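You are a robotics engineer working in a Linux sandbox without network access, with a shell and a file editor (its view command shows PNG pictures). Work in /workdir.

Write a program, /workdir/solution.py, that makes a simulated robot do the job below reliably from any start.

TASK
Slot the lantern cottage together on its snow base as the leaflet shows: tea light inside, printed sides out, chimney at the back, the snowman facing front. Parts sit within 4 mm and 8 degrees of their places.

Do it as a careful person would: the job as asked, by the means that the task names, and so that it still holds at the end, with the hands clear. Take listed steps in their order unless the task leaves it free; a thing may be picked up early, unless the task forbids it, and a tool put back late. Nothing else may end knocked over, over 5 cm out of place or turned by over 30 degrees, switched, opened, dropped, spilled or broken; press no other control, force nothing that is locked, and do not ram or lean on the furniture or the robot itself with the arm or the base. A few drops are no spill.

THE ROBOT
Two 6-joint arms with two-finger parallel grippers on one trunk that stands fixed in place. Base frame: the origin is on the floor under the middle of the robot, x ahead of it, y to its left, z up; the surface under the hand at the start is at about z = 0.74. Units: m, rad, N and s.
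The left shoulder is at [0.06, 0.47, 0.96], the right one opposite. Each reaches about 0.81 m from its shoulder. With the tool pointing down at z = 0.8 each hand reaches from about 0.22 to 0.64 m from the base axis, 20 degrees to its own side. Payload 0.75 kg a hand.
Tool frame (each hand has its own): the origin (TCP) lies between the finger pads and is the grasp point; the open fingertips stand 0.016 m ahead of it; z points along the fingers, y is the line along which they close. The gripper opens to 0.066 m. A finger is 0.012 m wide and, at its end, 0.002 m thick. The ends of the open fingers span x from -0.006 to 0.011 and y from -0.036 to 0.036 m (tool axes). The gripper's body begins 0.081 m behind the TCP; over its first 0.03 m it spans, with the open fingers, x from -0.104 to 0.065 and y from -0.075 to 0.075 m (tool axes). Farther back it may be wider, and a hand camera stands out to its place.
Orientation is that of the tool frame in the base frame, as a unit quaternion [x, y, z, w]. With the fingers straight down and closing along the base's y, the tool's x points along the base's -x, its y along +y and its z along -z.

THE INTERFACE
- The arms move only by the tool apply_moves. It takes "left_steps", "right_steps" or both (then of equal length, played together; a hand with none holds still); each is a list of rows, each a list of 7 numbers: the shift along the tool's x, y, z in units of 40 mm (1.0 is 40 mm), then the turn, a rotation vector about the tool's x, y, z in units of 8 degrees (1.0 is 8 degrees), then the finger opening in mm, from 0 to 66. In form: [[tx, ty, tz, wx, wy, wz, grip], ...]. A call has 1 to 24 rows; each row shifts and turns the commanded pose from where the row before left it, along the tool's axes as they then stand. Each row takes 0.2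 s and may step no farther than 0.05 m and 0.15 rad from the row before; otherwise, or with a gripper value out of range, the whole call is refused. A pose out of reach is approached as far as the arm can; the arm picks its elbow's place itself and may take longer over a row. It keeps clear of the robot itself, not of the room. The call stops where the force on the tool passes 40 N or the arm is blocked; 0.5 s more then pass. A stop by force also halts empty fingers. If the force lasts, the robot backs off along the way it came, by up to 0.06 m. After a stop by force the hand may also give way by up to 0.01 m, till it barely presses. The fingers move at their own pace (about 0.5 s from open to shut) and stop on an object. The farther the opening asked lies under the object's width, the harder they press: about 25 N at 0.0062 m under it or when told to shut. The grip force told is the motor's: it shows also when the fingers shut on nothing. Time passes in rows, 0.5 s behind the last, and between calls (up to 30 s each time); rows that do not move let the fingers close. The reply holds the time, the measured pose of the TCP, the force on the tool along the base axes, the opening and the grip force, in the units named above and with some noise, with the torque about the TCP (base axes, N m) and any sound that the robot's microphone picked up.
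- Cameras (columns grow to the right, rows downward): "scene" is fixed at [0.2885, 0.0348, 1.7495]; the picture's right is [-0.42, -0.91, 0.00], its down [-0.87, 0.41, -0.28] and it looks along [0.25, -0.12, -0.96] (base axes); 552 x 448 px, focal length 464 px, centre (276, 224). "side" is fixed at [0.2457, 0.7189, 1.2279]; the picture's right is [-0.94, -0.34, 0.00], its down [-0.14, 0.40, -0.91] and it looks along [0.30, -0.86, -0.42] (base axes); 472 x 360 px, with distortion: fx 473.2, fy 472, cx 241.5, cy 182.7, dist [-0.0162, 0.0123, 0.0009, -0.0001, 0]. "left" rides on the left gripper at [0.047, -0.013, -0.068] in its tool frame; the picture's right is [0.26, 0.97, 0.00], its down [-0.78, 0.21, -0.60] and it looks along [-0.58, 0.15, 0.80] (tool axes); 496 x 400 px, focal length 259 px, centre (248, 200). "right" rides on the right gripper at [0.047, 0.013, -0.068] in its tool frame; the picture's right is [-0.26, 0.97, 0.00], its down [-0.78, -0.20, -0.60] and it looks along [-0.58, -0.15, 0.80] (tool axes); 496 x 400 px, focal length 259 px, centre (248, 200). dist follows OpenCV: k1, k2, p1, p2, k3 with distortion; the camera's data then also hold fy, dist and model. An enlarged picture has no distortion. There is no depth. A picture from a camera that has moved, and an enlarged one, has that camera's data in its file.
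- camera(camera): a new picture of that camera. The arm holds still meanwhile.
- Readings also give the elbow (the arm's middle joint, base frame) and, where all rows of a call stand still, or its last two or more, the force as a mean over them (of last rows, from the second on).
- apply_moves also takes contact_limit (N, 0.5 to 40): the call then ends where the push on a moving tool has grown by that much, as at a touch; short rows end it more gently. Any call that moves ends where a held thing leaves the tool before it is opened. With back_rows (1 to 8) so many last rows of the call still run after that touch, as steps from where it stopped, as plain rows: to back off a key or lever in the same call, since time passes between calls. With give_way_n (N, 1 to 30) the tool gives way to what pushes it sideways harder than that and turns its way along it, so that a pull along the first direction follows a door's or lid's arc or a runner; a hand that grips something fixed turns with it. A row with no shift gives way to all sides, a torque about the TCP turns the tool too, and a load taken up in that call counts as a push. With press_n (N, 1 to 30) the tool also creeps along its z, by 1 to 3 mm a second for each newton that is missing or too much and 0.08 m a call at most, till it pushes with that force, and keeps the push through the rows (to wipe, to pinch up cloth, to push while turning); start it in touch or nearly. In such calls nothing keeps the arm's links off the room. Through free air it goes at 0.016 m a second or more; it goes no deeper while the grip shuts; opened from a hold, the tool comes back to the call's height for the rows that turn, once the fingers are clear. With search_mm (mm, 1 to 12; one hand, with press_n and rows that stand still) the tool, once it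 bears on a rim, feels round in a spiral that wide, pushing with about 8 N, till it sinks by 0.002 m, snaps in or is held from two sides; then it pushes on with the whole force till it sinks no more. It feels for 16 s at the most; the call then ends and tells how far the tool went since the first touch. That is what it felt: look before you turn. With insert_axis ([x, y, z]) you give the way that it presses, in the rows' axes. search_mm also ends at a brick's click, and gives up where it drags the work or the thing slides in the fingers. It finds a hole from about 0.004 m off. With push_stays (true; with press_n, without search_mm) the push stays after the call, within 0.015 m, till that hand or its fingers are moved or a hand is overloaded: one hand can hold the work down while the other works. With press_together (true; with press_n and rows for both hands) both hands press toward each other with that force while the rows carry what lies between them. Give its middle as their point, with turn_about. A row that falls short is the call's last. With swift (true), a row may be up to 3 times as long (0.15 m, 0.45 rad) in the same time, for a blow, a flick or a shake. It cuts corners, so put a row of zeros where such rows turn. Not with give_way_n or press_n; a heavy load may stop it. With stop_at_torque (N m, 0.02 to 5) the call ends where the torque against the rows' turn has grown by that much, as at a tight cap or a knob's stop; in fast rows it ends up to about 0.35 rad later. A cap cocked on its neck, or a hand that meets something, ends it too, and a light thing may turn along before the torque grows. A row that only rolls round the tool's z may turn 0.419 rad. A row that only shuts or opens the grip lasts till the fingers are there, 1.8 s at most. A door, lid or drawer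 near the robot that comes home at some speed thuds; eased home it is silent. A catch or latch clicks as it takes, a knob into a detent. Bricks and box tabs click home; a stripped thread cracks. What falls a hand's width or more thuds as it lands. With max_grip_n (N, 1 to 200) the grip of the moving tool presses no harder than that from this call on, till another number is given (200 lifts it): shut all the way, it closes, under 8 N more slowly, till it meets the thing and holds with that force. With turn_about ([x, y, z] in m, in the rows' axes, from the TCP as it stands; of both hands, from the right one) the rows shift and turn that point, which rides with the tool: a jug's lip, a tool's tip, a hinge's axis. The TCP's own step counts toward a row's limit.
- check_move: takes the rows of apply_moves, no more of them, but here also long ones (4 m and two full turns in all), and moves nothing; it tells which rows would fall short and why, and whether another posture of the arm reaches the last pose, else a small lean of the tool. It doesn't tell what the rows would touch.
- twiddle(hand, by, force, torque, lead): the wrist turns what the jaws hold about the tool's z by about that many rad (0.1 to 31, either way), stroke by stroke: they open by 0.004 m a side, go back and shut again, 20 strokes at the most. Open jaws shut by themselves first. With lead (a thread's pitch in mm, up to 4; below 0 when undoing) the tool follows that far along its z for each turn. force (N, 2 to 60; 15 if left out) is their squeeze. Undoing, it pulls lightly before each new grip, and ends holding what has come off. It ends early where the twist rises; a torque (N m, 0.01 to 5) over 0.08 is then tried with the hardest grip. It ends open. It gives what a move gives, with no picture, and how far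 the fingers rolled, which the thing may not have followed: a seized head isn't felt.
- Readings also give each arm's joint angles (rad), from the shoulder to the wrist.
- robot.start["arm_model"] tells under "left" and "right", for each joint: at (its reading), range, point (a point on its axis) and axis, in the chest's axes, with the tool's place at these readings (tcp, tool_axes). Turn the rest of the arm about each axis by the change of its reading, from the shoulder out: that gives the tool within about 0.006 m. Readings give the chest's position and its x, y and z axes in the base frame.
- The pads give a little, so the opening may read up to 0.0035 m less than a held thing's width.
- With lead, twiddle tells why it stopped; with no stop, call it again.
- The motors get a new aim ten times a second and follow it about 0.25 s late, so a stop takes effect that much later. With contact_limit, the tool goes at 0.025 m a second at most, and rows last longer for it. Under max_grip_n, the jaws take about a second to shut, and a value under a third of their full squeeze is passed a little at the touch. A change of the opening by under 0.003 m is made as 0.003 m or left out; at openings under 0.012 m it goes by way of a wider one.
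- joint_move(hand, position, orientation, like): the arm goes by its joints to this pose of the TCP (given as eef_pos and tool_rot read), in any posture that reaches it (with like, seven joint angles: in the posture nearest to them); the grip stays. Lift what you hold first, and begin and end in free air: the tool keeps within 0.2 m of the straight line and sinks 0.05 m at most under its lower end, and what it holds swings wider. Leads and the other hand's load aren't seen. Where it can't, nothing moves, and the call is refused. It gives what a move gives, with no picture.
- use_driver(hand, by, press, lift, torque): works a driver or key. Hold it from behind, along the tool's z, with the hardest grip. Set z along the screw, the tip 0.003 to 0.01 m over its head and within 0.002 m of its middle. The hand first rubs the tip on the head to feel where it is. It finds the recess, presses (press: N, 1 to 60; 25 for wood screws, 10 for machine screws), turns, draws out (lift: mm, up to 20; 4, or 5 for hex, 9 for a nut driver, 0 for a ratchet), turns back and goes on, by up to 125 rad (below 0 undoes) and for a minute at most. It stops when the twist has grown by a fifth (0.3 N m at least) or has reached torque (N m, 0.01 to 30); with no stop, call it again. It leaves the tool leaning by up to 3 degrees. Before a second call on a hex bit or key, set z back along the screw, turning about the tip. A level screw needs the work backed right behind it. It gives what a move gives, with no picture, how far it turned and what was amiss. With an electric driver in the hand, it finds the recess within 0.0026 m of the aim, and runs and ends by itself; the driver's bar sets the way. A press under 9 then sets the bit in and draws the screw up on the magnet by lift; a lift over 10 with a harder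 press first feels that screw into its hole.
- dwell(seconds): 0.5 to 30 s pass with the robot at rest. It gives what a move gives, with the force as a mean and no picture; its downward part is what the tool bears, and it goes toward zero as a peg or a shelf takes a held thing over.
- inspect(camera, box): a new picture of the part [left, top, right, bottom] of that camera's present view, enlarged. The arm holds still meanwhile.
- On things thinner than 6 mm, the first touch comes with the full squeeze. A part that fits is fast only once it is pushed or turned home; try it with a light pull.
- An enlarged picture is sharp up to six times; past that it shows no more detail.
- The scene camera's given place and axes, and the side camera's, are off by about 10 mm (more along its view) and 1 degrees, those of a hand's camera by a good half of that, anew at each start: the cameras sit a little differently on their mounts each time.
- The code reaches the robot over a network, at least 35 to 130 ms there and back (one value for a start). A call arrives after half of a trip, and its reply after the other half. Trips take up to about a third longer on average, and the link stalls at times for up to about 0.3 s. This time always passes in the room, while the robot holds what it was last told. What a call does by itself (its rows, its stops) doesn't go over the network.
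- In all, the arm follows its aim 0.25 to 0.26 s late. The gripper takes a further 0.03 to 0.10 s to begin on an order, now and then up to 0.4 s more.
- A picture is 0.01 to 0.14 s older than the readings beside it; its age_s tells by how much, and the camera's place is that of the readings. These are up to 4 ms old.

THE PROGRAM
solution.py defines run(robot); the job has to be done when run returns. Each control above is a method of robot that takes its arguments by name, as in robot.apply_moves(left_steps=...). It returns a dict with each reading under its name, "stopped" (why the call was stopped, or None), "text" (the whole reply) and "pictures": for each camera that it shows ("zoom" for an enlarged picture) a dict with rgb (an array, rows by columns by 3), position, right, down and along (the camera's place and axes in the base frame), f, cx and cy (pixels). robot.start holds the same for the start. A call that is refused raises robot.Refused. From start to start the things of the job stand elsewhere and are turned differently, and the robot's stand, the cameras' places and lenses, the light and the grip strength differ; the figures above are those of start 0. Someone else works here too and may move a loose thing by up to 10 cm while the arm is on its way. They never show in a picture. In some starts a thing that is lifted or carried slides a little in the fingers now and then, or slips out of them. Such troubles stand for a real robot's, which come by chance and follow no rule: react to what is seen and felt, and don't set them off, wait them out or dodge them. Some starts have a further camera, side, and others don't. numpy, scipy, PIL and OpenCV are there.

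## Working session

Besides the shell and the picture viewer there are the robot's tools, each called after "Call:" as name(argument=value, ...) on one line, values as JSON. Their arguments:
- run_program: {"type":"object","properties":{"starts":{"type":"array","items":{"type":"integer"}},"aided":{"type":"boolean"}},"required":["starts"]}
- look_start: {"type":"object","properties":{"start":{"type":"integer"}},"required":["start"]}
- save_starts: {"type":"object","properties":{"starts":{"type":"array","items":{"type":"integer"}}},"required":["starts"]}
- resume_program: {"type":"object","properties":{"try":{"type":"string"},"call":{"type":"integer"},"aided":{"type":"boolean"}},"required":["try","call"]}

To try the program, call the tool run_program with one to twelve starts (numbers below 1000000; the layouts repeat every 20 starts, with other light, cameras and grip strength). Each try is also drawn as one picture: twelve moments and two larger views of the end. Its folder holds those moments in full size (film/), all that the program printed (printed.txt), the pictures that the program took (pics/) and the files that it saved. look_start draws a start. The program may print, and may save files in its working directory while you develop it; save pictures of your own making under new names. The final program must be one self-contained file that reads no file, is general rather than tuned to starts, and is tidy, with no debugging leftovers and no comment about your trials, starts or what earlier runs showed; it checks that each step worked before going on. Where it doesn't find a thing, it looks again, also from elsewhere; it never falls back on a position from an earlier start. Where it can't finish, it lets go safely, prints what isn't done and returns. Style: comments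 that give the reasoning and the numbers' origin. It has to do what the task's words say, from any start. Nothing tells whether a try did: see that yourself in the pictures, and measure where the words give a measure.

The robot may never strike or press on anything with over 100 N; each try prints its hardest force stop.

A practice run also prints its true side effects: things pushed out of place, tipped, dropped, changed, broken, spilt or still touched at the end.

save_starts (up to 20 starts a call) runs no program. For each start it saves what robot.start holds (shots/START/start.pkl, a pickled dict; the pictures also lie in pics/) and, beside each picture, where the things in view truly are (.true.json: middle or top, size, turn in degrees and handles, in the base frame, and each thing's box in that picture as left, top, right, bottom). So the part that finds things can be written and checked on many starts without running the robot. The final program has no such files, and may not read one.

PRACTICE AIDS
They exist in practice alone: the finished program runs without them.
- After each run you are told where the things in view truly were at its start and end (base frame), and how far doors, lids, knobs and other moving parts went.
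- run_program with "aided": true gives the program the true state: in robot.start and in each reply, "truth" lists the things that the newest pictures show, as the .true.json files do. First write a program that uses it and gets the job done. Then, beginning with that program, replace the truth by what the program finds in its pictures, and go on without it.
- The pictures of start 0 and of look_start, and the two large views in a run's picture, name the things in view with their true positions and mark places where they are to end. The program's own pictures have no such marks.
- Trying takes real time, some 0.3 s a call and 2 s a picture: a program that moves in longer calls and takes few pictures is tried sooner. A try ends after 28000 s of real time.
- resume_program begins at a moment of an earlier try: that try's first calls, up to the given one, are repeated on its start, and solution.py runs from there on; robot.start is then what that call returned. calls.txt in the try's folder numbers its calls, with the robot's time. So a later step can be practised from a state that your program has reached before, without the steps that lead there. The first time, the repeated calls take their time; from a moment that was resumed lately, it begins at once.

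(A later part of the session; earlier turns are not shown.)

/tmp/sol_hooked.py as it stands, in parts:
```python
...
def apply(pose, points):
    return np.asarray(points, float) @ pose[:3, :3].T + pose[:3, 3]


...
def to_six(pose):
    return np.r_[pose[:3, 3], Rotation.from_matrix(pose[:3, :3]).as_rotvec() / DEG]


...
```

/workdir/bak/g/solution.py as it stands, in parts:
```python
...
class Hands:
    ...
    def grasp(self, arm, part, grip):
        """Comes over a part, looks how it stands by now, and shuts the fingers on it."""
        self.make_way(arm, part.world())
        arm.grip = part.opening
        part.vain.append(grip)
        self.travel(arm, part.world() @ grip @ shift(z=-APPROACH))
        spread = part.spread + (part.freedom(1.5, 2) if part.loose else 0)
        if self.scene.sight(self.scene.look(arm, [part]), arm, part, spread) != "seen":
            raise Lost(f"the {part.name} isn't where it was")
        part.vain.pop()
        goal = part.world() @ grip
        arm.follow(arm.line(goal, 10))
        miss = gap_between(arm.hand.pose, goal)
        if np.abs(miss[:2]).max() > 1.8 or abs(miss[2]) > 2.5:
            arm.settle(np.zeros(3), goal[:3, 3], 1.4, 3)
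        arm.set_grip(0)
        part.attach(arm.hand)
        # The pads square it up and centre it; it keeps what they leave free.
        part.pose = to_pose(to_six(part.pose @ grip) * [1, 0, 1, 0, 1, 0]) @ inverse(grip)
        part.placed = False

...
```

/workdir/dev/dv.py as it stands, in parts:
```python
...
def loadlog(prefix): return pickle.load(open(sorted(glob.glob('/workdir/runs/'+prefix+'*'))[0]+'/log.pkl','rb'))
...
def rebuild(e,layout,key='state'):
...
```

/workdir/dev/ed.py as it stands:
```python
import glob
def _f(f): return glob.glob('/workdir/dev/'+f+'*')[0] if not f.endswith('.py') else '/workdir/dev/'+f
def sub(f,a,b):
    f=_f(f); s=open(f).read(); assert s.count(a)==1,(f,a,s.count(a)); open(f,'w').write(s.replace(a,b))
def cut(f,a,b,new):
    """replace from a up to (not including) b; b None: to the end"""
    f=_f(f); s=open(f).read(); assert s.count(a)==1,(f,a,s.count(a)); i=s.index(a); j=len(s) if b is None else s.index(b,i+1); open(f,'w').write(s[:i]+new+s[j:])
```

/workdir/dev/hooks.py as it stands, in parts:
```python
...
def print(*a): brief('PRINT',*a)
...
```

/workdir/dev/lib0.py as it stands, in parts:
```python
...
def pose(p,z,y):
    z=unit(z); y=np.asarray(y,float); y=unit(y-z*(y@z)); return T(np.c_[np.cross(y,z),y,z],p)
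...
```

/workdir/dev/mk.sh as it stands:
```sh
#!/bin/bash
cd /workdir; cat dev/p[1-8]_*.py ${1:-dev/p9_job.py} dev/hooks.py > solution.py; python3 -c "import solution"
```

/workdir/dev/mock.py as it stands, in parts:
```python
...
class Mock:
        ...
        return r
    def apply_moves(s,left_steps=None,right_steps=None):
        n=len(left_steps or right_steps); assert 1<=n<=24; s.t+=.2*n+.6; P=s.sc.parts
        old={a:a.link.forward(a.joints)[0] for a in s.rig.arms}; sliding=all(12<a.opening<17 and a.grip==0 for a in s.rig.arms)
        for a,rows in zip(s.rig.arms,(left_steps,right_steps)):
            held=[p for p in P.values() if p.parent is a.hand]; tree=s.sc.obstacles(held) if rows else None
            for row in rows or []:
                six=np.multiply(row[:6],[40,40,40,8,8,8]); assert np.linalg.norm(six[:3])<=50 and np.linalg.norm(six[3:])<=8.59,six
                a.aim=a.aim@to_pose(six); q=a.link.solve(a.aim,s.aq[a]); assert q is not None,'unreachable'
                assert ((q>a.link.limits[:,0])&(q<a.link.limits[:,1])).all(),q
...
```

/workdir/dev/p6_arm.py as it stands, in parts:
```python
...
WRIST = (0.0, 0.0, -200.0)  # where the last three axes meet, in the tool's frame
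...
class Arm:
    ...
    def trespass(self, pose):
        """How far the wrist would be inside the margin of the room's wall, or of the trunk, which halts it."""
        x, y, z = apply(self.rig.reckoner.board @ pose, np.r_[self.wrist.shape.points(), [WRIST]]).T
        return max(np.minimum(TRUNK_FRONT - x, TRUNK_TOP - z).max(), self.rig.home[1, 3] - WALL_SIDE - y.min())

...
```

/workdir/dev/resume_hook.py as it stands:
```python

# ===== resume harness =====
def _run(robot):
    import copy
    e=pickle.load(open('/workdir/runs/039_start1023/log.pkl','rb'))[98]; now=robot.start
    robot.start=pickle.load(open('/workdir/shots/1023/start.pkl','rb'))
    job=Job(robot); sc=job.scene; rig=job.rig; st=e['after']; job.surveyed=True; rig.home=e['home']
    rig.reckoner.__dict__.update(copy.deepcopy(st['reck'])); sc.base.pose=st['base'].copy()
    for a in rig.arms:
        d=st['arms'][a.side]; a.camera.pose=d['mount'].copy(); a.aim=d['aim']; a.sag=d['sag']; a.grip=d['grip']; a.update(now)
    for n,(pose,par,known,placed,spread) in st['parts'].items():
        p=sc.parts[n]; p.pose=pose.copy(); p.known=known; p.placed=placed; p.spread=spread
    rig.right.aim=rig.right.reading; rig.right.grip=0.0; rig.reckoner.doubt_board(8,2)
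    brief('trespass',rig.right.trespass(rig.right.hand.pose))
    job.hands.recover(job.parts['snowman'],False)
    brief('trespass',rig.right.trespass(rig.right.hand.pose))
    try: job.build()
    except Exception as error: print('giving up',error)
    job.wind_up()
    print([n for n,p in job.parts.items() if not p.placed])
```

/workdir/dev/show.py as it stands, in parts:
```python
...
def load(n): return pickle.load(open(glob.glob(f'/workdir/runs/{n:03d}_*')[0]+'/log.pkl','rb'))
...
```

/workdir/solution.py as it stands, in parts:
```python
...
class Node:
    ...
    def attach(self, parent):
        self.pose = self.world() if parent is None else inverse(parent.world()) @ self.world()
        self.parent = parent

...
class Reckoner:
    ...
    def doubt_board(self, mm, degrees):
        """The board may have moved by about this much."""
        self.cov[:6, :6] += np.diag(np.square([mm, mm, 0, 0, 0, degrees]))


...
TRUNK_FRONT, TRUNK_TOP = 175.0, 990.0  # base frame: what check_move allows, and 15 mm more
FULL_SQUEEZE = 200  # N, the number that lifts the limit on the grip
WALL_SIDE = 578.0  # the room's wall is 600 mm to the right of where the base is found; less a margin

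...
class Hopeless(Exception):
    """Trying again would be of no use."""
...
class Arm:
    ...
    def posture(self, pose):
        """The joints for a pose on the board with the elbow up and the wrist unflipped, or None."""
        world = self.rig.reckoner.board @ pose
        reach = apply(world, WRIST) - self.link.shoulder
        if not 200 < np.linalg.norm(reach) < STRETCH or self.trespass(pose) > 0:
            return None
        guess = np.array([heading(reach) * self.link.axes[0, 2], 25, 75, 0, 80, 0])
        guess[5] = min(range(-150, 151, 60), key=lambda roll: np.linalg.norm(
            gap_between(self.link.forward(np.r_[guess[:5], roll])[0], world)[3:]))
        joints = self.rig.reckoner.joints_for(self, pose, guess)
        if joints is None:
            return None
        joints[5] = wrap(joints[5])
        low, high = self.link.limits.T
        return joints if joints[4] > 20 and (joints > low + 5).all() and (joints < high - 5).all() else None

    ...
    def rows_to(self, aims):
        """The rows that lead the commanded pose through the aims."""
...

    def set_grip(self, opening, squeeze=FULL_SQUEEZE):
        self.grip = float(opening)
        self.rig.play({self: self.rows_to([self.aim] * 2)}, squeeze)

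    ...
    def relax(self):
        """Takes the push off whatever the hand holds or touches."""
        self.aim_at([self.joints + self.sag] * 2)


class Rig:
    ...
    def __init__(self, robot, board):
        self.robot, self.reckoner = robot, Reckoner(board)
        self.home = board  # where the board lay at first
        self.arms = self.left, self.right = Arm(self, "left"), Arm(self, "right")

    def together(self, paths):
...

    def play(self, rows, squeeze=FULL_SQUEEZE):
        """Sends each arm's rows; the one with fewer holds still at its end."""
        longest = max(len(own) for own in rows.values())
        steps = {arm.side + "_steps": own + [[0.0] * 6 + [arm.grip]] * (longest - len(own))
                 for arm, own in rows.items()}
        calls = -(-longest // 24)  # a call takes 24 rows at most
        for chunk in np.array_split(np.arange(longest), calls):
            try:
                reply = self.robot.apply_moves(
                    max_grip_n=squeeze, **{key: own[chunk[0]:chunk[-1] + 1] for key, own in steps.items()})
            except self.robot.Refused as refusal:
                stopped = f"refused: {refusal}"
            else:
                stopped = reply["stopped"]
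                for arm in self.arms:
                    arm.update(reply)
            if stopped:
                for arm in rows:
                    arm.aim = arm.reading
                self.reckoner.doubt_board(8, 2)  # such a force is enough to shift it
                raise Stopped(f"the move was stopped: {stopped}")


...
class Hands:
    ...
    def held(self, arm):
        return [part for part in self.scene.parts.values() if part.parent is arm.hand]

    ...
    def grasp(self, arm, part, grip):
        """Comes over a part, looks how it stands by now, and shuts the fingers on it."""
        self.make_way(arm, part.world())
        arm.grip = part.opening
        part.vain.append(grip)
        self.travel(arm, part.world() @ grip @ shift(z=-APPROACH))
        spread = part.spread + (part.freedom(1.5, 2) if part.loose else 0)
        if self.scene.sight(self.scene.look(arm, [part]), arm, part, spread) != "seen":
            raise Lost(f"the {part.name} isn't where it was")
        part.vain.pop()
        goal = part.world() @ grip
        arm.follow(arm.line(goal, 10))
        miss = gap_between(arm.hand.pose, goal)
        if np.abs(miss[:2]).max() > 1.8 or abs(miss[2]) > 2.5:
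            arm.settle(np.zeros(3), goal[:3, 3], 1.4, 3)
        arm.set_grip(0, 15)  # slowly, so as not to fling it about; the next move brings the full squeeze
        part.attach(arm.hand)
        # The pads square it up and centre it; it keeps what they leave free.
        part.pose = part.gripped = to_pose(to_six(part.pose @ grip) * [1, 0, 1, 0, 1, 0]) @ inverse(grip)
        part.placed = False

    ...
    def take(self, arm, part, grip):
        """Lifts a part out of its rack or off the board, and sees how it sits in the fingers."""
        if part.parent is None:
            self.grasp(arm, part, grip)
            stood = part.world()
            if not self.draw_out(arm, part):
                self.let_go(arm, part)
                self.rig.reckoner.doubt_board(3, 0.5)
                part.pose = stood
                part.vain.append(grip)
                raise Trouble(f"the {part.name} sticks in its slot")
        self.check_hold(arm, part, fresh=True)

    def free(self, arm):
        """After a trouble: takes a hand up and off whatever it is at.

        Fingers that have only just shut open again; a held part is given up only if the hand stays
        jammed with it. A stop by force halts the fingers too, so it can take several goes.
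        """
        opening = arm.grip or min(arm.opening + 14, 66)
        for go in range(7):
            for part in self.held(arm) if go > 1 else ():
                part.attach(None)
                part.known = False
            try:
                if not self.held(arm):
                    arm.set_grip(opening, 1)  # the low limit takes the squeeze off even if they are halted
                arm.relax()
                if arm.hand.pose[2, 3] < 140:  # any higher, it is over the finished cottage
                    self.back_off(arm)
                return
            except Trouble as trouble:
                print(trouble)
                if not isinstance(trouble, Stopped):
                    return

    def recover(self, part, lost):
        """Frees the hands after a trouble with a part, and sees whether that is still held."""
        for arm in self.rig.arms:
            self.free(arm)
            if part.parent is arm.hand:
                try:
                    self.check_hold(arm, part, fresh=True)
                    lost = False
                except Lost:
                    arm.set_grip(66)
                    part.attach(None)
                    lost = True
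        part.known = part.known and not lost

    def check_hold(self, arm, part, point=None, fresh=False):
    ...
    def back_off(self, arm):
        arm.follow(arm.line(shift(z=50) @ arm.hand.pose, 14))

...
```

```bash
cd /workdir; sed 's/stopped in row/r/; s/(right hand): the force on the tool passed its limit at \([0-9]*\) N (the readings are from after the stop); the commanded pose is now the measured one/F\1/' runs/054_start1023/trace.txt | grep -v "PRINT the move\|TROUBLE the move\|PRINT snowman: " | cut -c1-170 | head -150
```

```text
*** trespass -19.85038016378394
recover c0 t0 snowman lost=False
*** STOPPED r 1 F40
*** STOPPED r 1 F40
*** STOPPED r 1 F40
*** STOPPED r 1 F40
*** STOPPED r 1 F40
  set_grip c6 l 32.0 -> 31.9 ff 0.1
  set_grip c8 r 16.3 -> 16.0 ff 0.0
*** STOPPED r 3 F40
  set_grip c10 r 16.3 -> 16.0 ff 0.0
*** trespass 31.28056688420247
grasp c12 t688 snowman lean 15
  travel c13 r to [ -90.1 -296.    98.4] err [ 0.1 -2.6  1.5 -0.6  0.2 -0.1] t692
  #0 c14 r z1.0 ok 0.93/140 dh [ 19.6  18.3   5.1   2.8  -0.  -10.5] | snowman 0.41/9 [ 0.  -0.1  0.   0.   4.6 -0. ]
*** grasp TROUBLE the snowman isn't where it was
recover c14 t692 snowman lost=True
  set_grip c15 l 32.0 -> 31.9 ff 0.2
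  set_grip c17 r 25 -> 25.1 ff 0.1
find c19 t700 snowman
  travel c20 r to [-129.3 -280.2  273.3] err [-3.2  1.4  1.1 -0.4 -0.2 -0.1] t704
  #1 c21 r z1.0 ok 0.90/268 dh [-3.9  1.3  1.1 -0.2 -0.5 -0. ]
  #2 c21 search snowman True [ -88.4 -280.2   33.2] [0.08, -0.0, 1.0] 0
grasp c21 t704 snowman lean 16
  travel c22 r to [ -83.4 -296.1   98.2] err [ 2.9 -2.2  0.4  0.  -0.4  0.4] t710
  #3 c23 r z1.0 ok 0.93/362 dh [-2.7 -1.2 -0.7 -0.2 -0.1 -0.2] | snowman 0.62/8 [ 0.   0.   0.  -0.   0.1  0. ]
  settle c27 True [ 1.9 -0.1  1.3] [-0.8 -0.7 -1.9] [ 1.5 -0.8 -0.5]
  set_grip c28 r 0 -> 2.7 ff 15.9
  draw c29 [-4.9  3.1 27.6  0.2  0.4  0.4] [  2.7   2.7 -18.5] ff 26.0
  draw c30 [-3.   0.7 10.1 -0.1  0.5  0.8] [-3.6  1.5 -5.8] ff 25.9
  sink c31 9.0 -> [ -90.6 -283.7   55.5] F [-9.2  1.5 -0.5]
*** DRAW snowman 2 False False
let_go c31 t726 err [ 41.2 225.    1.    0.   -6.5  -0.4]
  set_grip c33 r 15 -> 14.4 ff 0.1
recover c34 t730 snowman lost=False
  set_grip c35 l 32.0 -> 31.9 ff 0.1
  set_grip c37 r 15.0 -> 14.4 ff 0.1
grasp c39 t736 snowman lean 4
  travel c40 r to [ -82.8 -280.3  100.2] err [ 0.6  1.2 -2.1 -0.2  0.6 -0.3] t739
  #4 c41 r z1.0 ok 0.97/337 dh [ 1.  -6.  -0.6 -0.   0.2 -0.5] | snowman 0.45/5 [ 0.   0.  -0.  -0.   0.4 -0. ]
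*** grasp TROUBLE the snowman isn't where it was
recover c41 t739 snowman lost=True
  set_grip c42 l 32.0 -> 31.9 ff 0.0
  set_grip c44 r 25 -> 24.7 ff 0.0
find c46 t746 snowman
  travel c48 r to [-141.1 -187.6  204.5] err [-1.5  0.8 -0.4 -0.8  0.1  0.2] t753
  #5 c49 r z1.0 ok 0.94/247 dh [-1.6  2.   2.1  0.2 -0.  -0.1]
  #6 c49 search snowman True [ -88.2 -279.9   33.2] [0.08, 0.0, 1.0] 0
grasp c49 t753 snowman lean 16
  travel c51 r to [ -82.8 -295.7   98.1] err [ 6.1 -1.6  1.5 -0.2 -0.7 -0.2] t763
  #7 c52 r z1.0 ok 0.92/351 dh [-1.5  0.5 -0.8 -0.  -0.2 -0.1] | snowman 0.58/7 [ 0.  -0.  -0.   0.  -0.3  0. ]
  settle c55 True [2.2 0.5 0.5] [ 0.4  0.7 -0.1]
  set_grip c56 r 0 -> 2.7 ff 15.7
  draw c57 [-2.4  2.5 27.3  0.3  0.1  0.5] [  3.1   3.6 -18.4] ff 16.0
  draw c58 [-0.9 -0.1 10.  -0.1  0.1  0.4] [ 2.5  0.4 -6.3] ff 15.6
  sink c59 9.0 -> [ -91.2 -284.1   55.3] F [-6.1  2.1  2.2]
  sink c60 2.5 -> [ -91.  -284.2   54.8] F [-8.3  1.5 10.2]
*** DRAW snowman 2 False False
let_go c60 t777 err [ 41.5 224.6   1.   -0.4  -7.    0.3]
  set_grip c62 r 15 -> 15.2 ff 0.1
recover c63 t781 snowman lost=False
  set_grip c64 l 32.0 -> 31.9 ff 0.1
  set_grip c66 r 15.0 -> 15.2 ff 0.1
grasp c68 t787 snowman lean 4
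  travel c69 r to [ -82.3 -280.   100.2] err [ 2.   0.2 -0.5 -0.   0.3 -0.3] t790
  #8 c70 r z1.0 ok 0.96/342 dh [ 0.9 -6.4 -0.5  0.   0.2 -0.6] | snowman 0.36/4 [-0.  -0.1 -0.   0.   0.  -0. ]
*** grasp TROUBLE the snowman isn't where it was
recover c70 t790 snowman lost=True
  set_grip c71 l 32.0 -> 31.9 ff 0.0
  set_grip c73 r 25 -> 25.1 ff 0.0
find c75 t797 snowman
  travel c77 r to [-140.8 -187.4  204.4] err [-4.3 -1.5 -1.2 -0.9  0.3  0.1] t804
  #9 c78 r z1.0 ok 0.96/248 dh [-0.5  0.5  1.  -0.1  0.1  0. ]
  #10 c78 search snowman True [ -88.1 -280.    33.2] [0.08, 0.0, 1.0] 0
  set_grip c79 l 32.0 -> 31.9 ff 0.1
  set_grip c81 r 66 -> 65.7 ff 0.0
*** PRINT the snowman doesn't get to its place
grasp c82 t809 snowman lean 16
  travel c84 r to [ -82.6 -295.7   98.1] err [ 4.5 -1.6  0.1 -0.3 -0.8 -0.3] t818
  #11 c85 r z1.0 ok 0.92/357 dh [-0.4  0.5 -0.4 -0.2 -0.1 -0.1] | snowman 0.54/7 [ 0.  -0.1 -0.   0.  -0.5  0. ]
  settle c88 True [ 1.5 -1.1  0.1] [-0.8  1.3  0.5]
  set_grip c89 r 0 -> 2.7 ff 15.6
  draw c90 [-2.2  2.7 27.8  0.6  0.2  0.5] [  2.6   4.5 -17.1] ff 25.7
  draw c91 [-1.3  0.6 11.   0.6  0.3  0.6] [ 0.8  1.9 -5.9] ff 25.9
  sink c92 9.0 -> [ -90.8 -284.6   54.4] F [-3.4  2.3 -3.2]
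*** DRAW snowman 2 False False
let_go c92 t832 err [ 41.1 224.3   0.9  -0.5  -6.8  -0.5]
  set_grip c94 r 15 -> 14.8 ff 0.1
recover c95 t836 snowman lost=False
  set_grip c96 l 32.0 -> 31.9 ff 0.1
  set_grip c98 r 15.0 -> 14.8 ff 0.1
grasp c100 t842 snowman lean 4
  travel c101 r to [ -81.6 -280.1  100.1] err [-0.3 -0.4 -1.3 -0.3  0.5 -0.4] t845
  #12 c102 r z1.0 ok 0.97/346 dh [ 0.6 -5.7 -0.5  0.1  0.1 -0.5] | snowman 0.70/7 [ 0.1 -0.3 -0.1  0.1 -3.1  0. ]
  set_grip c104 r 0 -> 2.3 ff 16.2
  draw c105 [-4.2  1.3 27.5  0.3  0.5 -0. ] [  2.5   2.  -17.3] ff 25.9
  draw c106 [-3.  -0.8  9.8  0.1  0.5 -0.2] [ 1.9  1.4 -5.5] ff 25.6
  sink c107 9.0 -> [ -93.6 -282.9   53.2] F [-4.4  2.8 -6. ]
*** DRAW snowman 2 False False
let_go c107 t857 err [ 42.8 226.6   1.2   0.3  -3.8   0.4]
  set_grip c109 r 15 -> 15.2 ff 0.1
recover c110 t861 snowman lost=False
  set_grip c111 l 32.0 -> 31.9 ff 0.0
  set_grip c113 r 15.0 -> 15.2 ff 0.1
grasp c115 t867 snowman lean 15
  travel c116 r to [ -85.8 -296.3   98.1] err [ 3.4 -1.  -0.3  0.2 -0.2  0.3] t870
  #13 c117 r z1.0 ok 0.92/357 dh [-1.3 -8.3  0.3 -0.1 -0.1 -0.6] | snowman 1.00/15 [ 0.4 -0.1 -0.   0.  -0.6  0.2]
  set_grip c119 r 0 -> 2.3 ff 15.3
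  draw c120 [-3.1  2.8 27.8 -0.   0.5  0.2] [  2.5   3.6 -17.7] ff 15.9
  draw c121 [-2.5  0.8 10.1 -0.3  0.6  0.4] [ 1.3  0.2 -5.5] ff 16.0
  sink c122 9.0 -> [ -94.  -283.9   54.7] F [-8.1  0.7  2.4]
  sink c123 2.5 -> [ -93.7 -283.9   54.1] F [-10.2   0.3  12.5]
*** DRAW snowman 2 False False
let_go c123 t881 err [ 43.  224.2   1.4  -0.1  -4.4   0.2]
  set_grip c125 r 15 -> 14.8 ff 0.1
recover c126 t885 snowman lost=False
  set_grip c127 l 32.0 -> 31.9 ff 0.0
  set_grip c129 r 15.0 -> 14.8 ff 0.0
grasp c131 t891 snowman lean 1
  travel c132 r to [ -87.  -280.6  100.2] err [ 0.4 -1.8 -1.8 -0.5  0.7 -0.5] t894
  #14 c133 r z1.0 ok 0.97/343 dh [ 1.6 -8.7 -0.1  0.   0.1 -0.9] | snowman 0.80/16 [ 0.2 -0.2 -0.1  0.   0.9  0.1]
  set_grip c135 r 0 -> 2.3 ff 15.9
  draw c136 [-3.5  3.  29.3  0.6  0.5  0.3] [  1.4   2.9 -17.7] ff 25.8
  draw c137 [-1.8  0.9 12.5  0.2  0.9 -0.1] [ 1.3  2.7 -4.9] ff 25.9
  sink c138 9.0 -> [ -91.5 -279.8   55.3] F [-4.1  1.4 -8.9]
  sink c139 3.4 -> [ -90.7 -279.9   54.1] F [-7.1  0.2  4.8]
*** DRAW snowman 2 False False
let_go c139 t907 err [ 40.2 225.9   1.2   0.7  -4.8   0.2]
  set_grip c141 r 15 -> 15.6 ff 0.2
recover c142 t911 snowman lost=False
  set_grip c143 l 32.0 -> 31.9 ff 0.1
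  set_grip c145 r 15.0 -> 15.6 ff 0.1
grasp c147 t917 snowman lean 15
  travel c149 r to [ -85.2 -296.7   97.9] err [ 3.8  0.5  2.   0.3 -0.1  0.3] t926
  #15 c150 r z1.0 ok 0.95/165 dh [ 1.3  6.1  0.   0.2  0.1 -0.5] | snowman 0.89/24 [ 0.2 -0.2 -0.   0.  -1.2 -0.1]
  set_grip c152 r 0 -> 2.3 ff 15.8
  draw c153 [-4.5  1.6 26.7 -0.2  0.2 -0. ] [  5.1   0.6 -22.4] ff 16.2
  draw c154 [-3.1 -0.7 10.8 -0.3  0.1  0.2] [-2.6  1.4 -6.5] ff 15.4
  sink c155 9.0 -> [ -91.6 -285.4   56.5] F [-9.6  0.9 11.1]
  sink c156 4.5 -> [ -91.1 -285.2   51.5] F [-10.9   2.1  10.6]
*** DRAW snowman 2 False False
let_go c156 t936 err [ 40.4 226.2   3.9  -0.4  -4.2   0. ]
  set_grip c158 r 15 -> 14.8 ff 0.0
recover c159 t941 snowman lost=False
  set_grip c160 l 32.0 -> 31.9 ff 0.1
  set_grip c162 r 15.0 -> 14.8 ff 0.1
grasp c164 t947 snowman lean 0
  travel c166 r to [ -86.7 -281.1  100. ] err [-0.1 -2.  -1.4 -0.7  0.9 -0.4] t955
  #16 c167 r z1.0 ok 0.98/353 dh [ 2.  -6.3 -0.  -0.   0.1 -0.5] | snowman 0.60/6 [ 0.1 -0.2 -0.   0.   0.5  0. ]
*** grasp TROUBLE the snowman isn't where it was
```

```bash
cd /workdir; sed 's/stopped in row/r/; s/(right hand): the force on the tool passed its limit at \([0-9]*\) N (the readings are from after the stop); the commanded pose is now the measured one/F\1/' runs/054_start1023/trace.txt | grep -v "PRINT the move\|TROUBLE the move\|PRINT snowman: \|set_grip\|^recover" | cut -c1-150 > /tmp/t.txt; grep -n "STOPPED" /tmp/t.txt | tr '\n' ';' | cut -c1-1500; echo; n=$(grep -n "STOPPED" /tmp/t.txt | sed -n 7p | cut -d: -f1); sed -n "$((n-14)),$((n+40))p" /tmp/t.txt
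```

```text
2:*** STOPPED r 1 F40;3:*** STOPPED r 1 F40;4:*** STOPPED r 1 F40;5:*** STOPPED r 1 F40;6:*** STOPPED r 1 F40;7:*** STOPPED r 3 F40;128:*** STOPPED r 8 F40;129:*** STOPPED r 7 (right hand): the held thing left the tool; the commanded pose is now the measured one;135:*** STOPPED r 8 (right hand): the arm was blocked (upper arm on something outside); the commanded pose is now the measured one;137:*** STOPPED r 5 (right hand): the arm was blocked (upper arm on something outside); the commanded pose is now the measured one;152:*** STOPPED r 6 (right hand): the arm was blocked (forearm on something outside); the commanded pose is now the measured one;153:*** STOPPED r 3 (right hand): the arm was blocked (forearm on something outside); the commanded pose is now the measured one;154:*** STOPPED r 3 (right hand): the arm was blocked (forearm on something outside); the commanded pose is now the measured one;155:*** STOPPED r 3 (right hand): the arm was blocked (forearm on something outside); the commanded pose is now the measured one;156:*** STOPPED r 3 (right hand): the arm was blocked; the commanded pose is now the measured one;157:*** STOPPED r 3 (right hand): the arm was blocked; the commanded pose is now the measured one;158:*** STOPPED r 3 (right hand): the arm was blocked (forearm on something outside); the commanded pose is now the measured one;159:*** STOPPED r 3 (right hand): the arm was blocked (forearm on something outside); the commanded pose is now the measured one;161:*

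*** PRINT the snowman doesn't get to its place
grasp c194 t999 snowman lean 16
  travel c196 r to [ -82.7 -296.1   98.2] err [ 1.2 -0.9 -0.4  0.3  0.3  0.5] t1007
  #20 c197 r z1.0 ok 0.93/352 dh [ 1.5 -7.3 -0.9 -0.1  0.1 -0.6] | snowman 0.75/12 [-0.1  0.1  0.1 -0.  -0.8 -0. ]
  settle c200 True [ 2.5  0.1 -0.2] [-0.2 -0.2 -0.1]
  draw c202 [-1.8  1.2 27.4 -0.1 -0.1  0.4] [  6.8   0.7 -29.1] ff 25.9
  draw c203 [-1.5 -0.5 11.2 -0.3  0.2  0.3] [ 1.5 -0.8 -5.9] ff 25.5
  sink c204 9.0 -> [ -90.3 -283.6   59. ] F [-9.4  0.6 17.6]
  sink c205 5.5 -> [ -90.1 -283.2   55. ] F [-8.3  0.3 20.1]
*** DRAW snowman 2 False False
let_go c205 t1023 err [ 40.7 224.6   1.4   0.1  -7.5   0.1]
grasp c213 t1033 snowman lean 3
  travel c214 r to [ -83.2 -280.2  100.4] err [-0.  -1.   0.3 -0.4  0.4  0. ] t1035
  #21 c215 r z1.0 ok 0.94/341 dh [ 1.4 -5.8 -0.3  0.   0.1 -0.6] | snowman 0.82/9 [ 0.2  0.1 -0.1 -0.  -1.9  0. ]
*** STOPPED r 8 F40
*** STOPPED r 7 (right hand): the held thing left the tool; the commanded pose is now the measured one
  #22 c225 r z1.0 ok 0.92/267 dh [  1.9 -10.5  -0.4  -0.1  -0.   -0.9] | snowman 0.17/4 [-0.1  0.5  0.2  0.1  0.  -0. ]
find c226 t1055 snowman
  travel c227 r to [-151.8 -362.5  216.3] err [ 0.8  1.4  9.3  0.6 -0.1  0.7] t1059
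  #23 c228 r z1.0 ok 0.76/314 dh [-0.8 -0.2  1.3 -0.   0.  -0. ]
  #24 c228 search snowman False [ -90.5 -274.9  148.1] [0.05, -0.05, 1.0] 1
*** STOPPED r 8 (right hand): the arm was blocked (upper arm on something outside); the commanded pose is now the measured one
find c234 t1070 snowman
*** STOPPED r 5 (right hand): the arm was blocked (upper arm on something outside); the commanded pose is now the measured one
find c239 t1076 snowman
  travel c240 r to [-129.7 -274.9  285. ] err [-1.4 -0.7 -5.5 -0.  -0.4  0.4] t1079
  #25 c241 r z1.0 ok 0.85/265 dh [-0.4  0.7  0.2  0.1  0.  -0. ]
  #26 c241 search snowman False [ -90.5 -274.9  148.1] [0.05, -0.05, 1.0] 1
  travel c242 r to [-151.8 -362.5  216.3] err [ 1.4  2.1  3.7  0.3  3.3 -2.7] t1084
  #27 c243 r z1.0 ok 0.75/292 dh [ 0.7 -0.5 -0.5  0.  -0.   0.1]
  #28 c243 search snowman False [ -90.5 -274.9  148.1] [0.05, -0.05, 1.0] 1
*** travel TROUBLE the right hand didn't get there
find c249 t1096 snowman
  travel c250 r to [-151.8 -362.5  216.3] err [-10.1  13.   -1.6   2.8  18.8 -12.7] t1100
  #29 c251 r z1.0 ok 0.72/270 dh [-0.1  0.1 -0.1  0.1 -0.   0. ]
  #30 c251 search snowman False [ -90.5 -274.9  148.1] [0.05, -0.05, 1.0] 1
*** travel TROUBLE the right hand didn't get there
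find c257 t1112 snowman
*** STOPPED r 6 (right hand): the arm was blocked (forearm on something outside); the commanded pose is now the measured one
*** STOPPED r 3 (right hand): the arm was blocked (forearm on something outside); the commanded pose is now the measured one
*** STOPPED r 3 (right hand): the arm was blocked (forearm on something outside); the commanded pose is now the measured one
*** STOPPED r 3 (right hand): the arm was blocked (forearm on something outside); the commanded pose is now the measured one
*** STOPPED r 3 (right hand): the arm was blocked; the commanded pose is now the measured one
*** STOPPED r 3 (right hand): the arm was blocked; the commanded pose is now the measured one
*** STOPPED r 3 (right hand): the arm was blocked (forearm on something outside); the commanded pose is now the measured one
*** STOPPED r 3 (right hand): the arm was blocked (forearm on something outside); the commanded pose is now the measured one
find c274 t1131 snowman
*** STOPPED r 3 (right hand): the arm was blocked; the commanded pose is now the measured one
*** STOPPED r 3 (right hand): the arm was blocked; the commanded pose is now the measured one
*** STOPPED r 3 (right hand): the arm was blocked; the commanded pose is now the measured one
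*** STOPPED r 3 (right hand): the arm was blocked (forearm on something outside); the commanded pose is now the measured one
*** STOPPED r 4 (right hand): the arm was blocked; the commanded pose is now the measured one
*** STOPPED r 3 (right hand): the arm was blocked; the commanded pose is now the measured one
find c293 t1152 snowman
*** travel TROUBLE the right hand didn't get there
```

```bash
cd /workdir; cat dev/p5_link.py; cat > /tmp/q.py <<'E'
exec(open('/workdir/dev/dv.py').read())
L=loadlog('054_start1023')
for i in (23,25,27,29):
    e=L[i]; sc,arm,pic=rebuild(e,3,'after'); sc.rig.home=e['home']
    w=sc.rig.reckoner.board@arm.hand.pose
    print(i,'board',to_six(sc.rig.reckoner.board)[[0,1,5]],'q',arm.joints,'tcp',w[:3,3],'wrist',apply(w,WRIST),'tresp',arm.trespass(arm.hand.pose))
print(arm.link.__dict__)
E
python3 /tmp/q.py; ls runs/054_start1023/film; python3 - <<'E'
from PIL import Image
import glob
fs=sorted(glob.glob('/workdir/runs/054_start1023/film/*')); print([Image.open(f).size for f in fs if f.endswith('png')])
E
```

```text
# ---------------------------------------------------------------------------------------------
# An arm's kinematics, from the robot's own model. Joint angles are in degrees.
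# ---------------------------------------------------------------------------------------------

def gap_between(start, end):
    """The shift and the turn from one pose to another, in the axes that both are given in."""
    return np.r_[end[:3, 3] - start[:3, 3], to_six(end @ inverse(start))[3:]]


def moved_by(pose, gap):
    return frame(to_pose(gap)[:3, :3] @ pose[:3, :3], pose[:3, 3] + gap[:3])


class Linkage:
    def __init__(self, model, chest):
        self.used = [i for i, axis in enumerate(model["axis"]) if any(axis)]
        self.zero = np.array(model["at"])[self.used] / DEG
        self.limits = np.array(model["range"])[self.used] / DEG
        self.points = apply(chest, 1000 * np.array(model["point"])[self.used])
        self.axes = np.array([unit(model["axis"][i]) for i in self.used]) @ chest[:3, :3].T
        self.tool = squared_up(chest @ frame(np.array(model["tool_axes"]).T, 1000 * np.array(model["tcp"])))
        self.shoulder = self.points[1]

    def forward(self, joints):
        """The tool's pose, and how it shifts and turns for a degree of each joint."""
        turns = Rotation.from_rotvec(self.axes * (joints - self.zero)[:, None] * DEG).as_matrix()
        chain, axes, points = np.eye(4), [], []
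        for axis, point, rot in zip(self.axes, self.points, turns):
            axes.append(chain[:3, :3] @ axis)
            points.append(apply(chain, point))
            chain = chain @ frame(rot, point - rot @ point)
        tool = chain @ self.tool
        return tool, np.c_[np.cross(axes, tool[:3, 3] - np.array(points)) * DEG, axes].T

    def solve(self, pose, joints):
        """The joint angles near the given ones that reach the pose, or None."""
        for _ in range(40):
            tool, slopes = self.forward(joints)
            gap = gap_between(tool, pose)
            if np.abs(gap).max() < 0.005:
                return joints
            step = np.linalg.solve(slopes.T @ slopes + 1e-3 * np.eye(6), slopes.T @ gap)
            joints = joints + step * min(1, 20 / np.abs(step).max())
        return None
23 board [ 401.38 -201.97  -17.08] q [ -71.92  -54.87  149.53   20.76   94.7  -112.3 ] tcp [ 150.22 -502.17  974.54] wrist [  84.42 -554.76 1155.94] tresp -7.949049863198525
25 board [ 400.78 -202.92  -17.1 ] q [ 18.79 -42.41 130.99  -2.8   91.22  33.59] tcp [ 192.74 -427.14 1029.32] wrist [ 190.07 -426.22 1229.3 ] tresp -94.38012319388235
27 board [ 401.23 -202.31  -17.08] q [ -67.62  -54.33  149.7    19.06   92.58 -104.63] tcp [ 149.45 -503.5   969.85] wrist [  90.99 -554.54 1154.18] tresp -5.005661356585961
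29 board [ 401.18 -202.38  -17.07] q [-53.11 -49.81 148.83  14.38  93.33 -77.69] tcp [ 142.15 -488.95  964.48] wrist [ 119.3  -555.88 1151.55] tresp -3.2854081131125668
{'used': [0, 1, 3, 4, 5, 6], 'zero': array([40.44,  6.57, 79.72, -0.01, 94.61, 40.25]), 'limits': array([[-175.,  175.],
       [-104.,   70.],
       [   2.,  178.],
       [-175.,  175.],
       [-105.,  126.],
       [-175.,  175.]]), 'points': array([[  60. , -470.1,  912.1],
       [  60. , -470.1,  960.1],
       [ 131.1, -409.5, 1251.3],
       [ 283. , -280. , 1264.2],
       [ 359. , -215.2, 1270.7],
       [ 357.7, -216.3, 1166. ]]), 'axes': array([[ 0.  ,  0.  ,  1.  ],
       [-0.65,  0.76,  0.  ],
       [-0.65,  0.76,  0.  ],
       [ 0.76,  0.65,  0.06],
       [-0.65,  0.76, -0.  ],
       [-0.01, -0.01, -1.  ]]), 'tool': array([[  -1.  ,   -0.  ,   -0.01,  356.7 ],
       [  -0.  ,    1.  ,   -0.01, -217.3 ],
       [   0.01,   -0.01,   -1.  , 1071.  ],
       [   0.  ,    0.  ,    0.  ,    1.  ]]), 'shoulder': array([  60. , -470.1,  960.1])}
00_648s.png
01_720s.png
02_801s.png
03_891s.png
04_989s.png
05_1101s.png
06_1161s.png
07_1287s.png
08_1427s.png
09_1584s.png
10_1757s.png
11_1853s.png
[(640, 400), (640, 400), (640, 400), (640, 400), (640, 400), (640, 400), (640, 400), (640, 400), (640, 400), (640, 400), (640, 400), (640, 400)]
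```

View /workdir/runs/054_start1023/film.png

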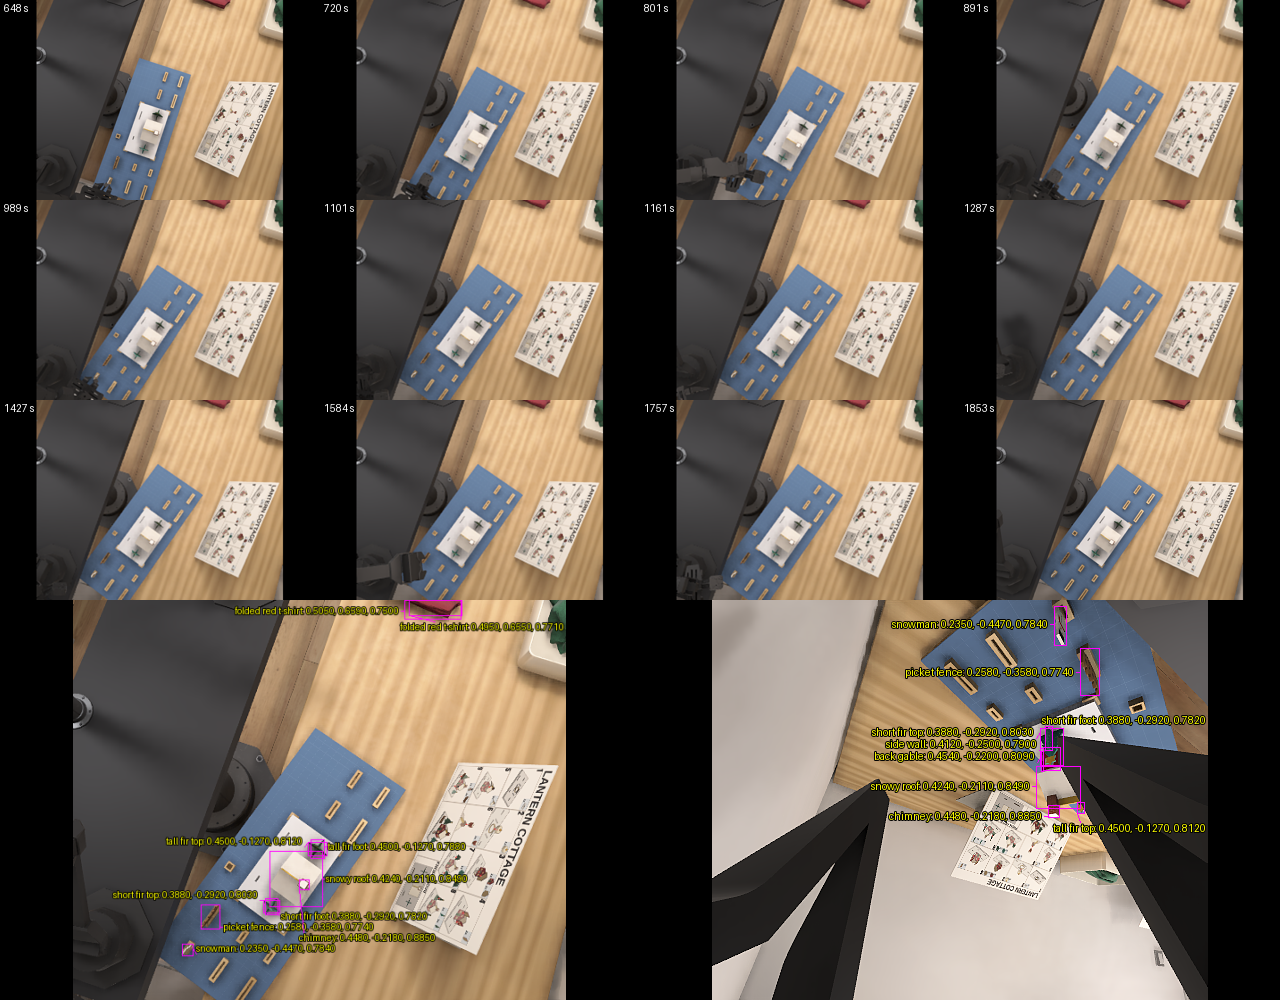

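```bash
cd /workdir; python3 - <<'E'
import pickle,glob,numpy as np
np.set_printoptions(precision=0,suppress=True,linewidth=170)
for d in sorted(glob.glob('runs/03[89]_*')):
    L=pickle.load(open(d+'/log.pkl','rb'))
    q={s:np.array([e['state']['arms'][s]['joints'] for e in L]) for s in('left','right')}
    print(d[5:],*[f"{s} q2min {q[s][:,1].min():.0f} (pic {q[s][:,1].argmin()}, q1 {q[s][q[s][:,1].argmin(),0]:.0f}) q1 {q[s][:,0].min():.0f}..{q[s][:,0].max():.0f} |" for s in q])
E
```

```text
038_start1002 left q2min -21 (pic 91, q1 4) q1 -6..61 | right q2min -20 (pic 57, q1 6) q1 -11..63 |
038_start1004 left q2min -20 (pic 104, q1 4) q1 -6..64 | right q2min -22 (pic 54, q1 5) q1 -11..56 |
038_start1007 left q2min -21 (pic 105, q1 4) q1 -6..64 | right q2min -22 (pic 55, q1 4) q1 -17..50 |
038_start1009 left q2min -22 (pic 98, q1 3) q1 -7..65 | right q2min -21 (pic 59, q1 5) q1 -10..56 |
038_start1010 left q2min -24 (pic 55, q1 24) q1 -7..63 | right q2min -21 (pic 43, q1 6) q1 -13..54 |
038_start1011 left q2min -20 (pic 148, q1 4) q1 -7..66 | right q2min -21 (pic 80, q1 6) q1 -10..57 |
038_start1013 left q2min -20 (pic 106, q1 6) q1 -5..65 | right q2min -20 (pic 52, q1 5) q1 -11..55 |
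038_start1016 left q2min -21 (pic 136, q1 5) q1 -10..60 | right q2min -21 (pic 41, q1 6) q1 -9..58 |
038_start1017 left q2min -22 (pic 96, q1 5) q1 -13..55 | right q2min -21 (pic 53, q1 5) q1 -8..51 |
038_start1018 left q2min -20 (pic 118, q1 6) q1 -7..66 | right q2min -21 (pic 79, q1 5) q1 -13..60 |
038_start1019 left q2min -21 (pic 107, q1 4) q1 -5..65 | right q2min -21 (pic 48, q1 6) q1 -9..57 |
038_start1022 left q2min -21 (pic 122, q1 4) q1 -6..61 | right q2min -20 (pic 56, q1 5) q1 -8..64 |
039_start1020 left q2min -21 (pic 80, q1 7) q1 -12..56 | right q2min -21 (pic 53, q1 5) q1 -9..50 |
039_start1021 left q2min -21 (pic 76, q1 4) q1 -6..62 | right q2min -21 (pic 39, q1 5) q1 -9..62 |
039_start1023 left q2min -20 (pic 93, q1 5) q1 -7..64 | right q2min -20 (pic 64, q1 6) q1 -10..51 |
039_start1024 left q2min -21 (pic 123, q1 4) q1 -5..64 | right q2min -21 (pic 67, q1 4) q1 -11..56 |
039_start1025 left q2min -21 (pic 75, q1 6) q1 -5..65 | right q2min -21 (pic 44, q1 5) q1 -11..56 |
039_start1026 left q2min -20 (pic 94, q1 4) q1 4..66 | right q2min -21 (pic 47, q1 5) q1 -11..57 |
039_start1028 left q2min -20 (pic 105, q1 4) q1 -6..65 | right q2min -21 (pic 50, q1 5) q1 -12..55 |
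039_start1030 left q2min -20 (pic 87, q1 5) q1 -7..62 | right q2min -21 (pic 51, q1 6) q1 -14..53 |
039_start1031 left q2min -21 (pic 117, q1 4) q1 -7..66 | right q2min -21 (pic 63, q1 5) q1 -10..57 |
039_start1036 left q2min -21 (pic 101, q1 5) q1 -9..61 | right q2min -20 (pic 48, q1 6) q1 -9..58 |
039_start1038 left q2min -20 (pic 87, q1 5) q1 -7..66 | right q2min -20 (pic 54, q1 4) q1 -13..60 |
039_start1042 left q2min -21 (pic 14, q1 4) q1 -6..61 | right q2min -20 (pic 60, q1 5) q1 -10..64 |
```

```bash
cd /workdir; python3 - <<'E'
exec(open('/workdir/dev/ed.py').read())
sub('p6','''    def set_grip(self, opening, squeeze=FULL_SQUEEZE):
        self.grip = float(opening)
        self.rig.play({self: self.rows_to([self.aim] * 2)}, squeeze)''','''    def set_grip(self, opening, **options):
        self.grip = float(opening)
        self.rig.play({self: self.rows_to([self.aim] * 2)}, **options)''')
sub('p6','''    def play(self, rows, squeeze=FULL_SQUEEZE):''','''    def play(self, rows, **options):''')
sub('p6','''                    max_grip_n=squeeze, **{key: own[chunk[0]:chunk[-1] + 1] for key, own in steps.items()})''',
'''                    **{key: own[chunk[0]:chunk[-1] + 1] for key, own in steps.items()}, **options)''')
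sub('p6','''FULL_SQUEEZE = 200  # N, the number that lifts the limit on the grip
''','''LEAN_BACK = -32.0  # of the shoulder joint: any more, and the elbow sweeps round behind the arm and into the wall
''')
sub('p6','''        return joints if joints[4] > 20 and (joints > low + 5).all() and (joints < high - 5).all() else None''',
'''        sound = joints[1] > LEAN_BACK and joints[4] > 20
        return joints if sound and (joints > low + 5).all() and (joints < high - 5).all() else None''')
sub('p6','''        self.home = board  # where the board lay at first
''','''        self.home = board  # where the board lay at first
        self.stops = 0
''')
sub('p6','''                self.reckoner.doubt_board(8, 2)  # such a force is enough to shift it
''','''                self.stops += 1
                self.reckoner.doubt_board(8, 2)  # such a force is enough to shift it
''')
sub('p8','''        arm.set_grip(0, 15)  # slowly, so as not to fling it about; the next move brings the full squeeze
''','''        arm.set_grip(0)
''')
cut('p8','    def free(self, arm):','            if part.parent is arm.hand:\n                try:','''    def free(self, arm):
        """Takes a hand up and off whatever it is at.

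        Fingers that have only just shut open again; a held part is given up only if the hand stays
        jammed with it. A stop by force halts the fingers too, so it can take several goes.
        """
        opening = arm.grip or min(arm.opening + 14, 66)
        for go in range(7):
            for part in self.held(arm) if go > 1 else ():
                part.attach(None)
                part.known = False
            try:
                if not self.held(arm) and arm.opening < opening - 3:
                    arm.set_grip(opening, max_grip_n=1)  # this takes the squeeze off even if they are halted
                if not self.held(arm):
                    arm.set_grip(opening, max_grip_n=200)
                arm.relax()
                if arm.hand.pose[2, 3] < 140:  # any higher, it is over the finished cottage
                    self.back_off(arm)
                return
            except Trouble as trouble:
                print(trouble)
                if not isinstance(trouble, Stopped):
                    return

    def withdraw(self):
        """Frees the hands after a trouble, the lower first: while it is jammed, no move of the other gets through."""
        for arm in sorted(self.rig.arms, key=lambda arm: arm.hand.pose[2, 3]):
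            self.free(arm)
        if self.rig.stops > 15:
            raise Hopeless("the arms keep running into things")

    def recover(self, part, lost):
        """After a trouble with a part: frees the hands, and sees whether it is still held."""
        self.withdraw()
        for arm in self.rig.arms:
''')
sub('p8','''        if part.parent is None:
            self.grasp(arm, part, grip)
            stood''','''        if part.parent is None:
            if len(part.vain) > 9:
                raise Hopeless(f"the {part.name} can't be picked up")
            self.grasp(arm, part, grip)
            stood''')
sub('p9','''                for arm in self.rig.arms:
                    self.hands.free(arm)
''','''                self.hands.withdraw()
''')
sub('mock.py','def apply_moves(s,left_steps=None,right_steps=None):','def apply_moves(s,left_steps=None,right_steps=None,**k):')
E
grep -n "vain" dev/p*.py; awk 'length>120' dev/p[1-9]*.py
bash dev/mk.sh; cat dev/resume_hook.py >> solution.py; sed -i 's/NOW\[0\]>1150 and n==.camera./NOW[0]>1000/' solution.py; python3 -c "import solution"
```

```text
dev/p7_scene.py:78:        self.vain = []  # the grips with which a hand has failed to take it
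dev/p8_skills.py:142:                        failures = sum(grip is vain for vain in part.vain)
dev/p8_skills.py:154:        part.vain.append(grip)
dev/p8_skills.py:159:        part.vain.pop()
dev/p8_skills.py:193:            if len(part.vain) > 9:
dev/p8_skills.py:201:                part.vain.append(grip)
dev/p8_skills.py:304:        if 1.7 < depth() < gate - floor - 1.5:  # a chamfer lets it go 1.3 mm in vain
```

Call:
resume_program(try="039_start1023", call=339, aided=true)

```text
start 1023: the program ran to its end; ended at 982 s after 200 calls; force stops 1, the hardest at 40 N; side effects: none; picture: runs/055_start1023/film.png
truly, at the start (base frame, m): back gable middle [0.6, 0.245, 0.807], turned -90.0 degrees; door gable middle [0.6, 0.14, 0.807], turned -90.0 degrees; side wall middle [0.52, 0.245, 0.788], turned -90.0 degrees; side wall middle [0.52, 0.15, 0.788], turned -90.0 degrees; tall fir foot middle [0.6, -0.225, 0.786], turned -90.0 degrees; tall fir top middle [0.6, -0.32, 0.801], turned -90.0 degrees; short fir foot middle [0.52, -0.225, 0.78], turned -90.0 degrees; short fir top middle [0.52, -0.32, 0.791], turned -90.0 degrees; picket fence middle [0.43, -0.23, 0.774], turned -90.0 degrees; snowman middle [0.43, -0.32, 0.783], turned -90.0 degrees; battery tea light middle [0.413, 0.14, 0.767], turned -139.0 degrees; snowy roof middle [0.349, 0.234, 0.778], turned 99.0 degrees; chimney middle [0.395, -0.11, 0.768], turned -90.0 degrees; snow base middle [0.52, -0.04, 0.759], turned -90.0 degrees; blue project board middle [0.5, -0.04, 0.751], turned -90.0 degrees
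truly, at the end (base frame, m): back gable middle [0.481, -0.244, 0.809], turned 67.0 degrees; door gable middle [0.423, -0.22, 0.809], turned -113.0 degrees; side wall middle [0.468, -0.195, 0.79], turned 157.0 degrees; side wall middle [0.436, -0.27, 0.79], turned -23.0 degrees; tall fir foot middle [0.487, -0.152, 0.788], turned -114.0 degrees; tall fir top middle [0.487, -0.152, 0.812], turned -23.0 degrees; short fir foot middle [0.409, -0.31, 0.782], turned -113.0 degrees; short fir top middle [0.409, -0.31, 0.802], turned -23.0 degrees; picket fence middle [0.272, -0.363, 0.774], turned -113.0 degrees; snowman middle [0.24, -0.447, 0.783], turned -113.0 degrees; snowy roof middle [0.452, -0.232, 0.849], turned -112.0 degrees; chimney middle [0.474, -0.241, 0.885], turned 158.0 degrees; snow base middle [0.429, -0.223, 0.759], turned -113.0 degrees; blue project board middle [0.411, -0.215, 0.751], turned -113.0 degrees; folded red t-shirt middle [0.495, 0.655, 0.771], turned -89.0 degrees; folded red t-shirt middle [0.505, 0.659, 0.75], turned -91.0 degrees
ight arm can't bring the snowman to its place; c161 PRINT snowman: the right arm can't bring the snowman to its place; c169 PRINT the snowman doesn't get to its place; c171 PRINT snowman: the right arm can't bring the snowman to its place; c177 PRINT snowman: the right arm can't bring the snowman to its place; c185 PRINT snowman: the right arm can't bring the snowman to its place; c191 PRINT snowman: the right arm can't bring the snowman to its place; c199 PRINT giving up the snowman doesn't get to its place; c199 slide TROUBLE the left hand reaches no rack to slide the board by; c199 PRINT While winding up: the left hand reaches no rack to slide the board by; c200 PRINT ['snowman', 'fence']
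{'apply_moves': 389, 'camera': 23} placed 11 real 452 cpu 39 sim 982 calls 200 pics 45
```

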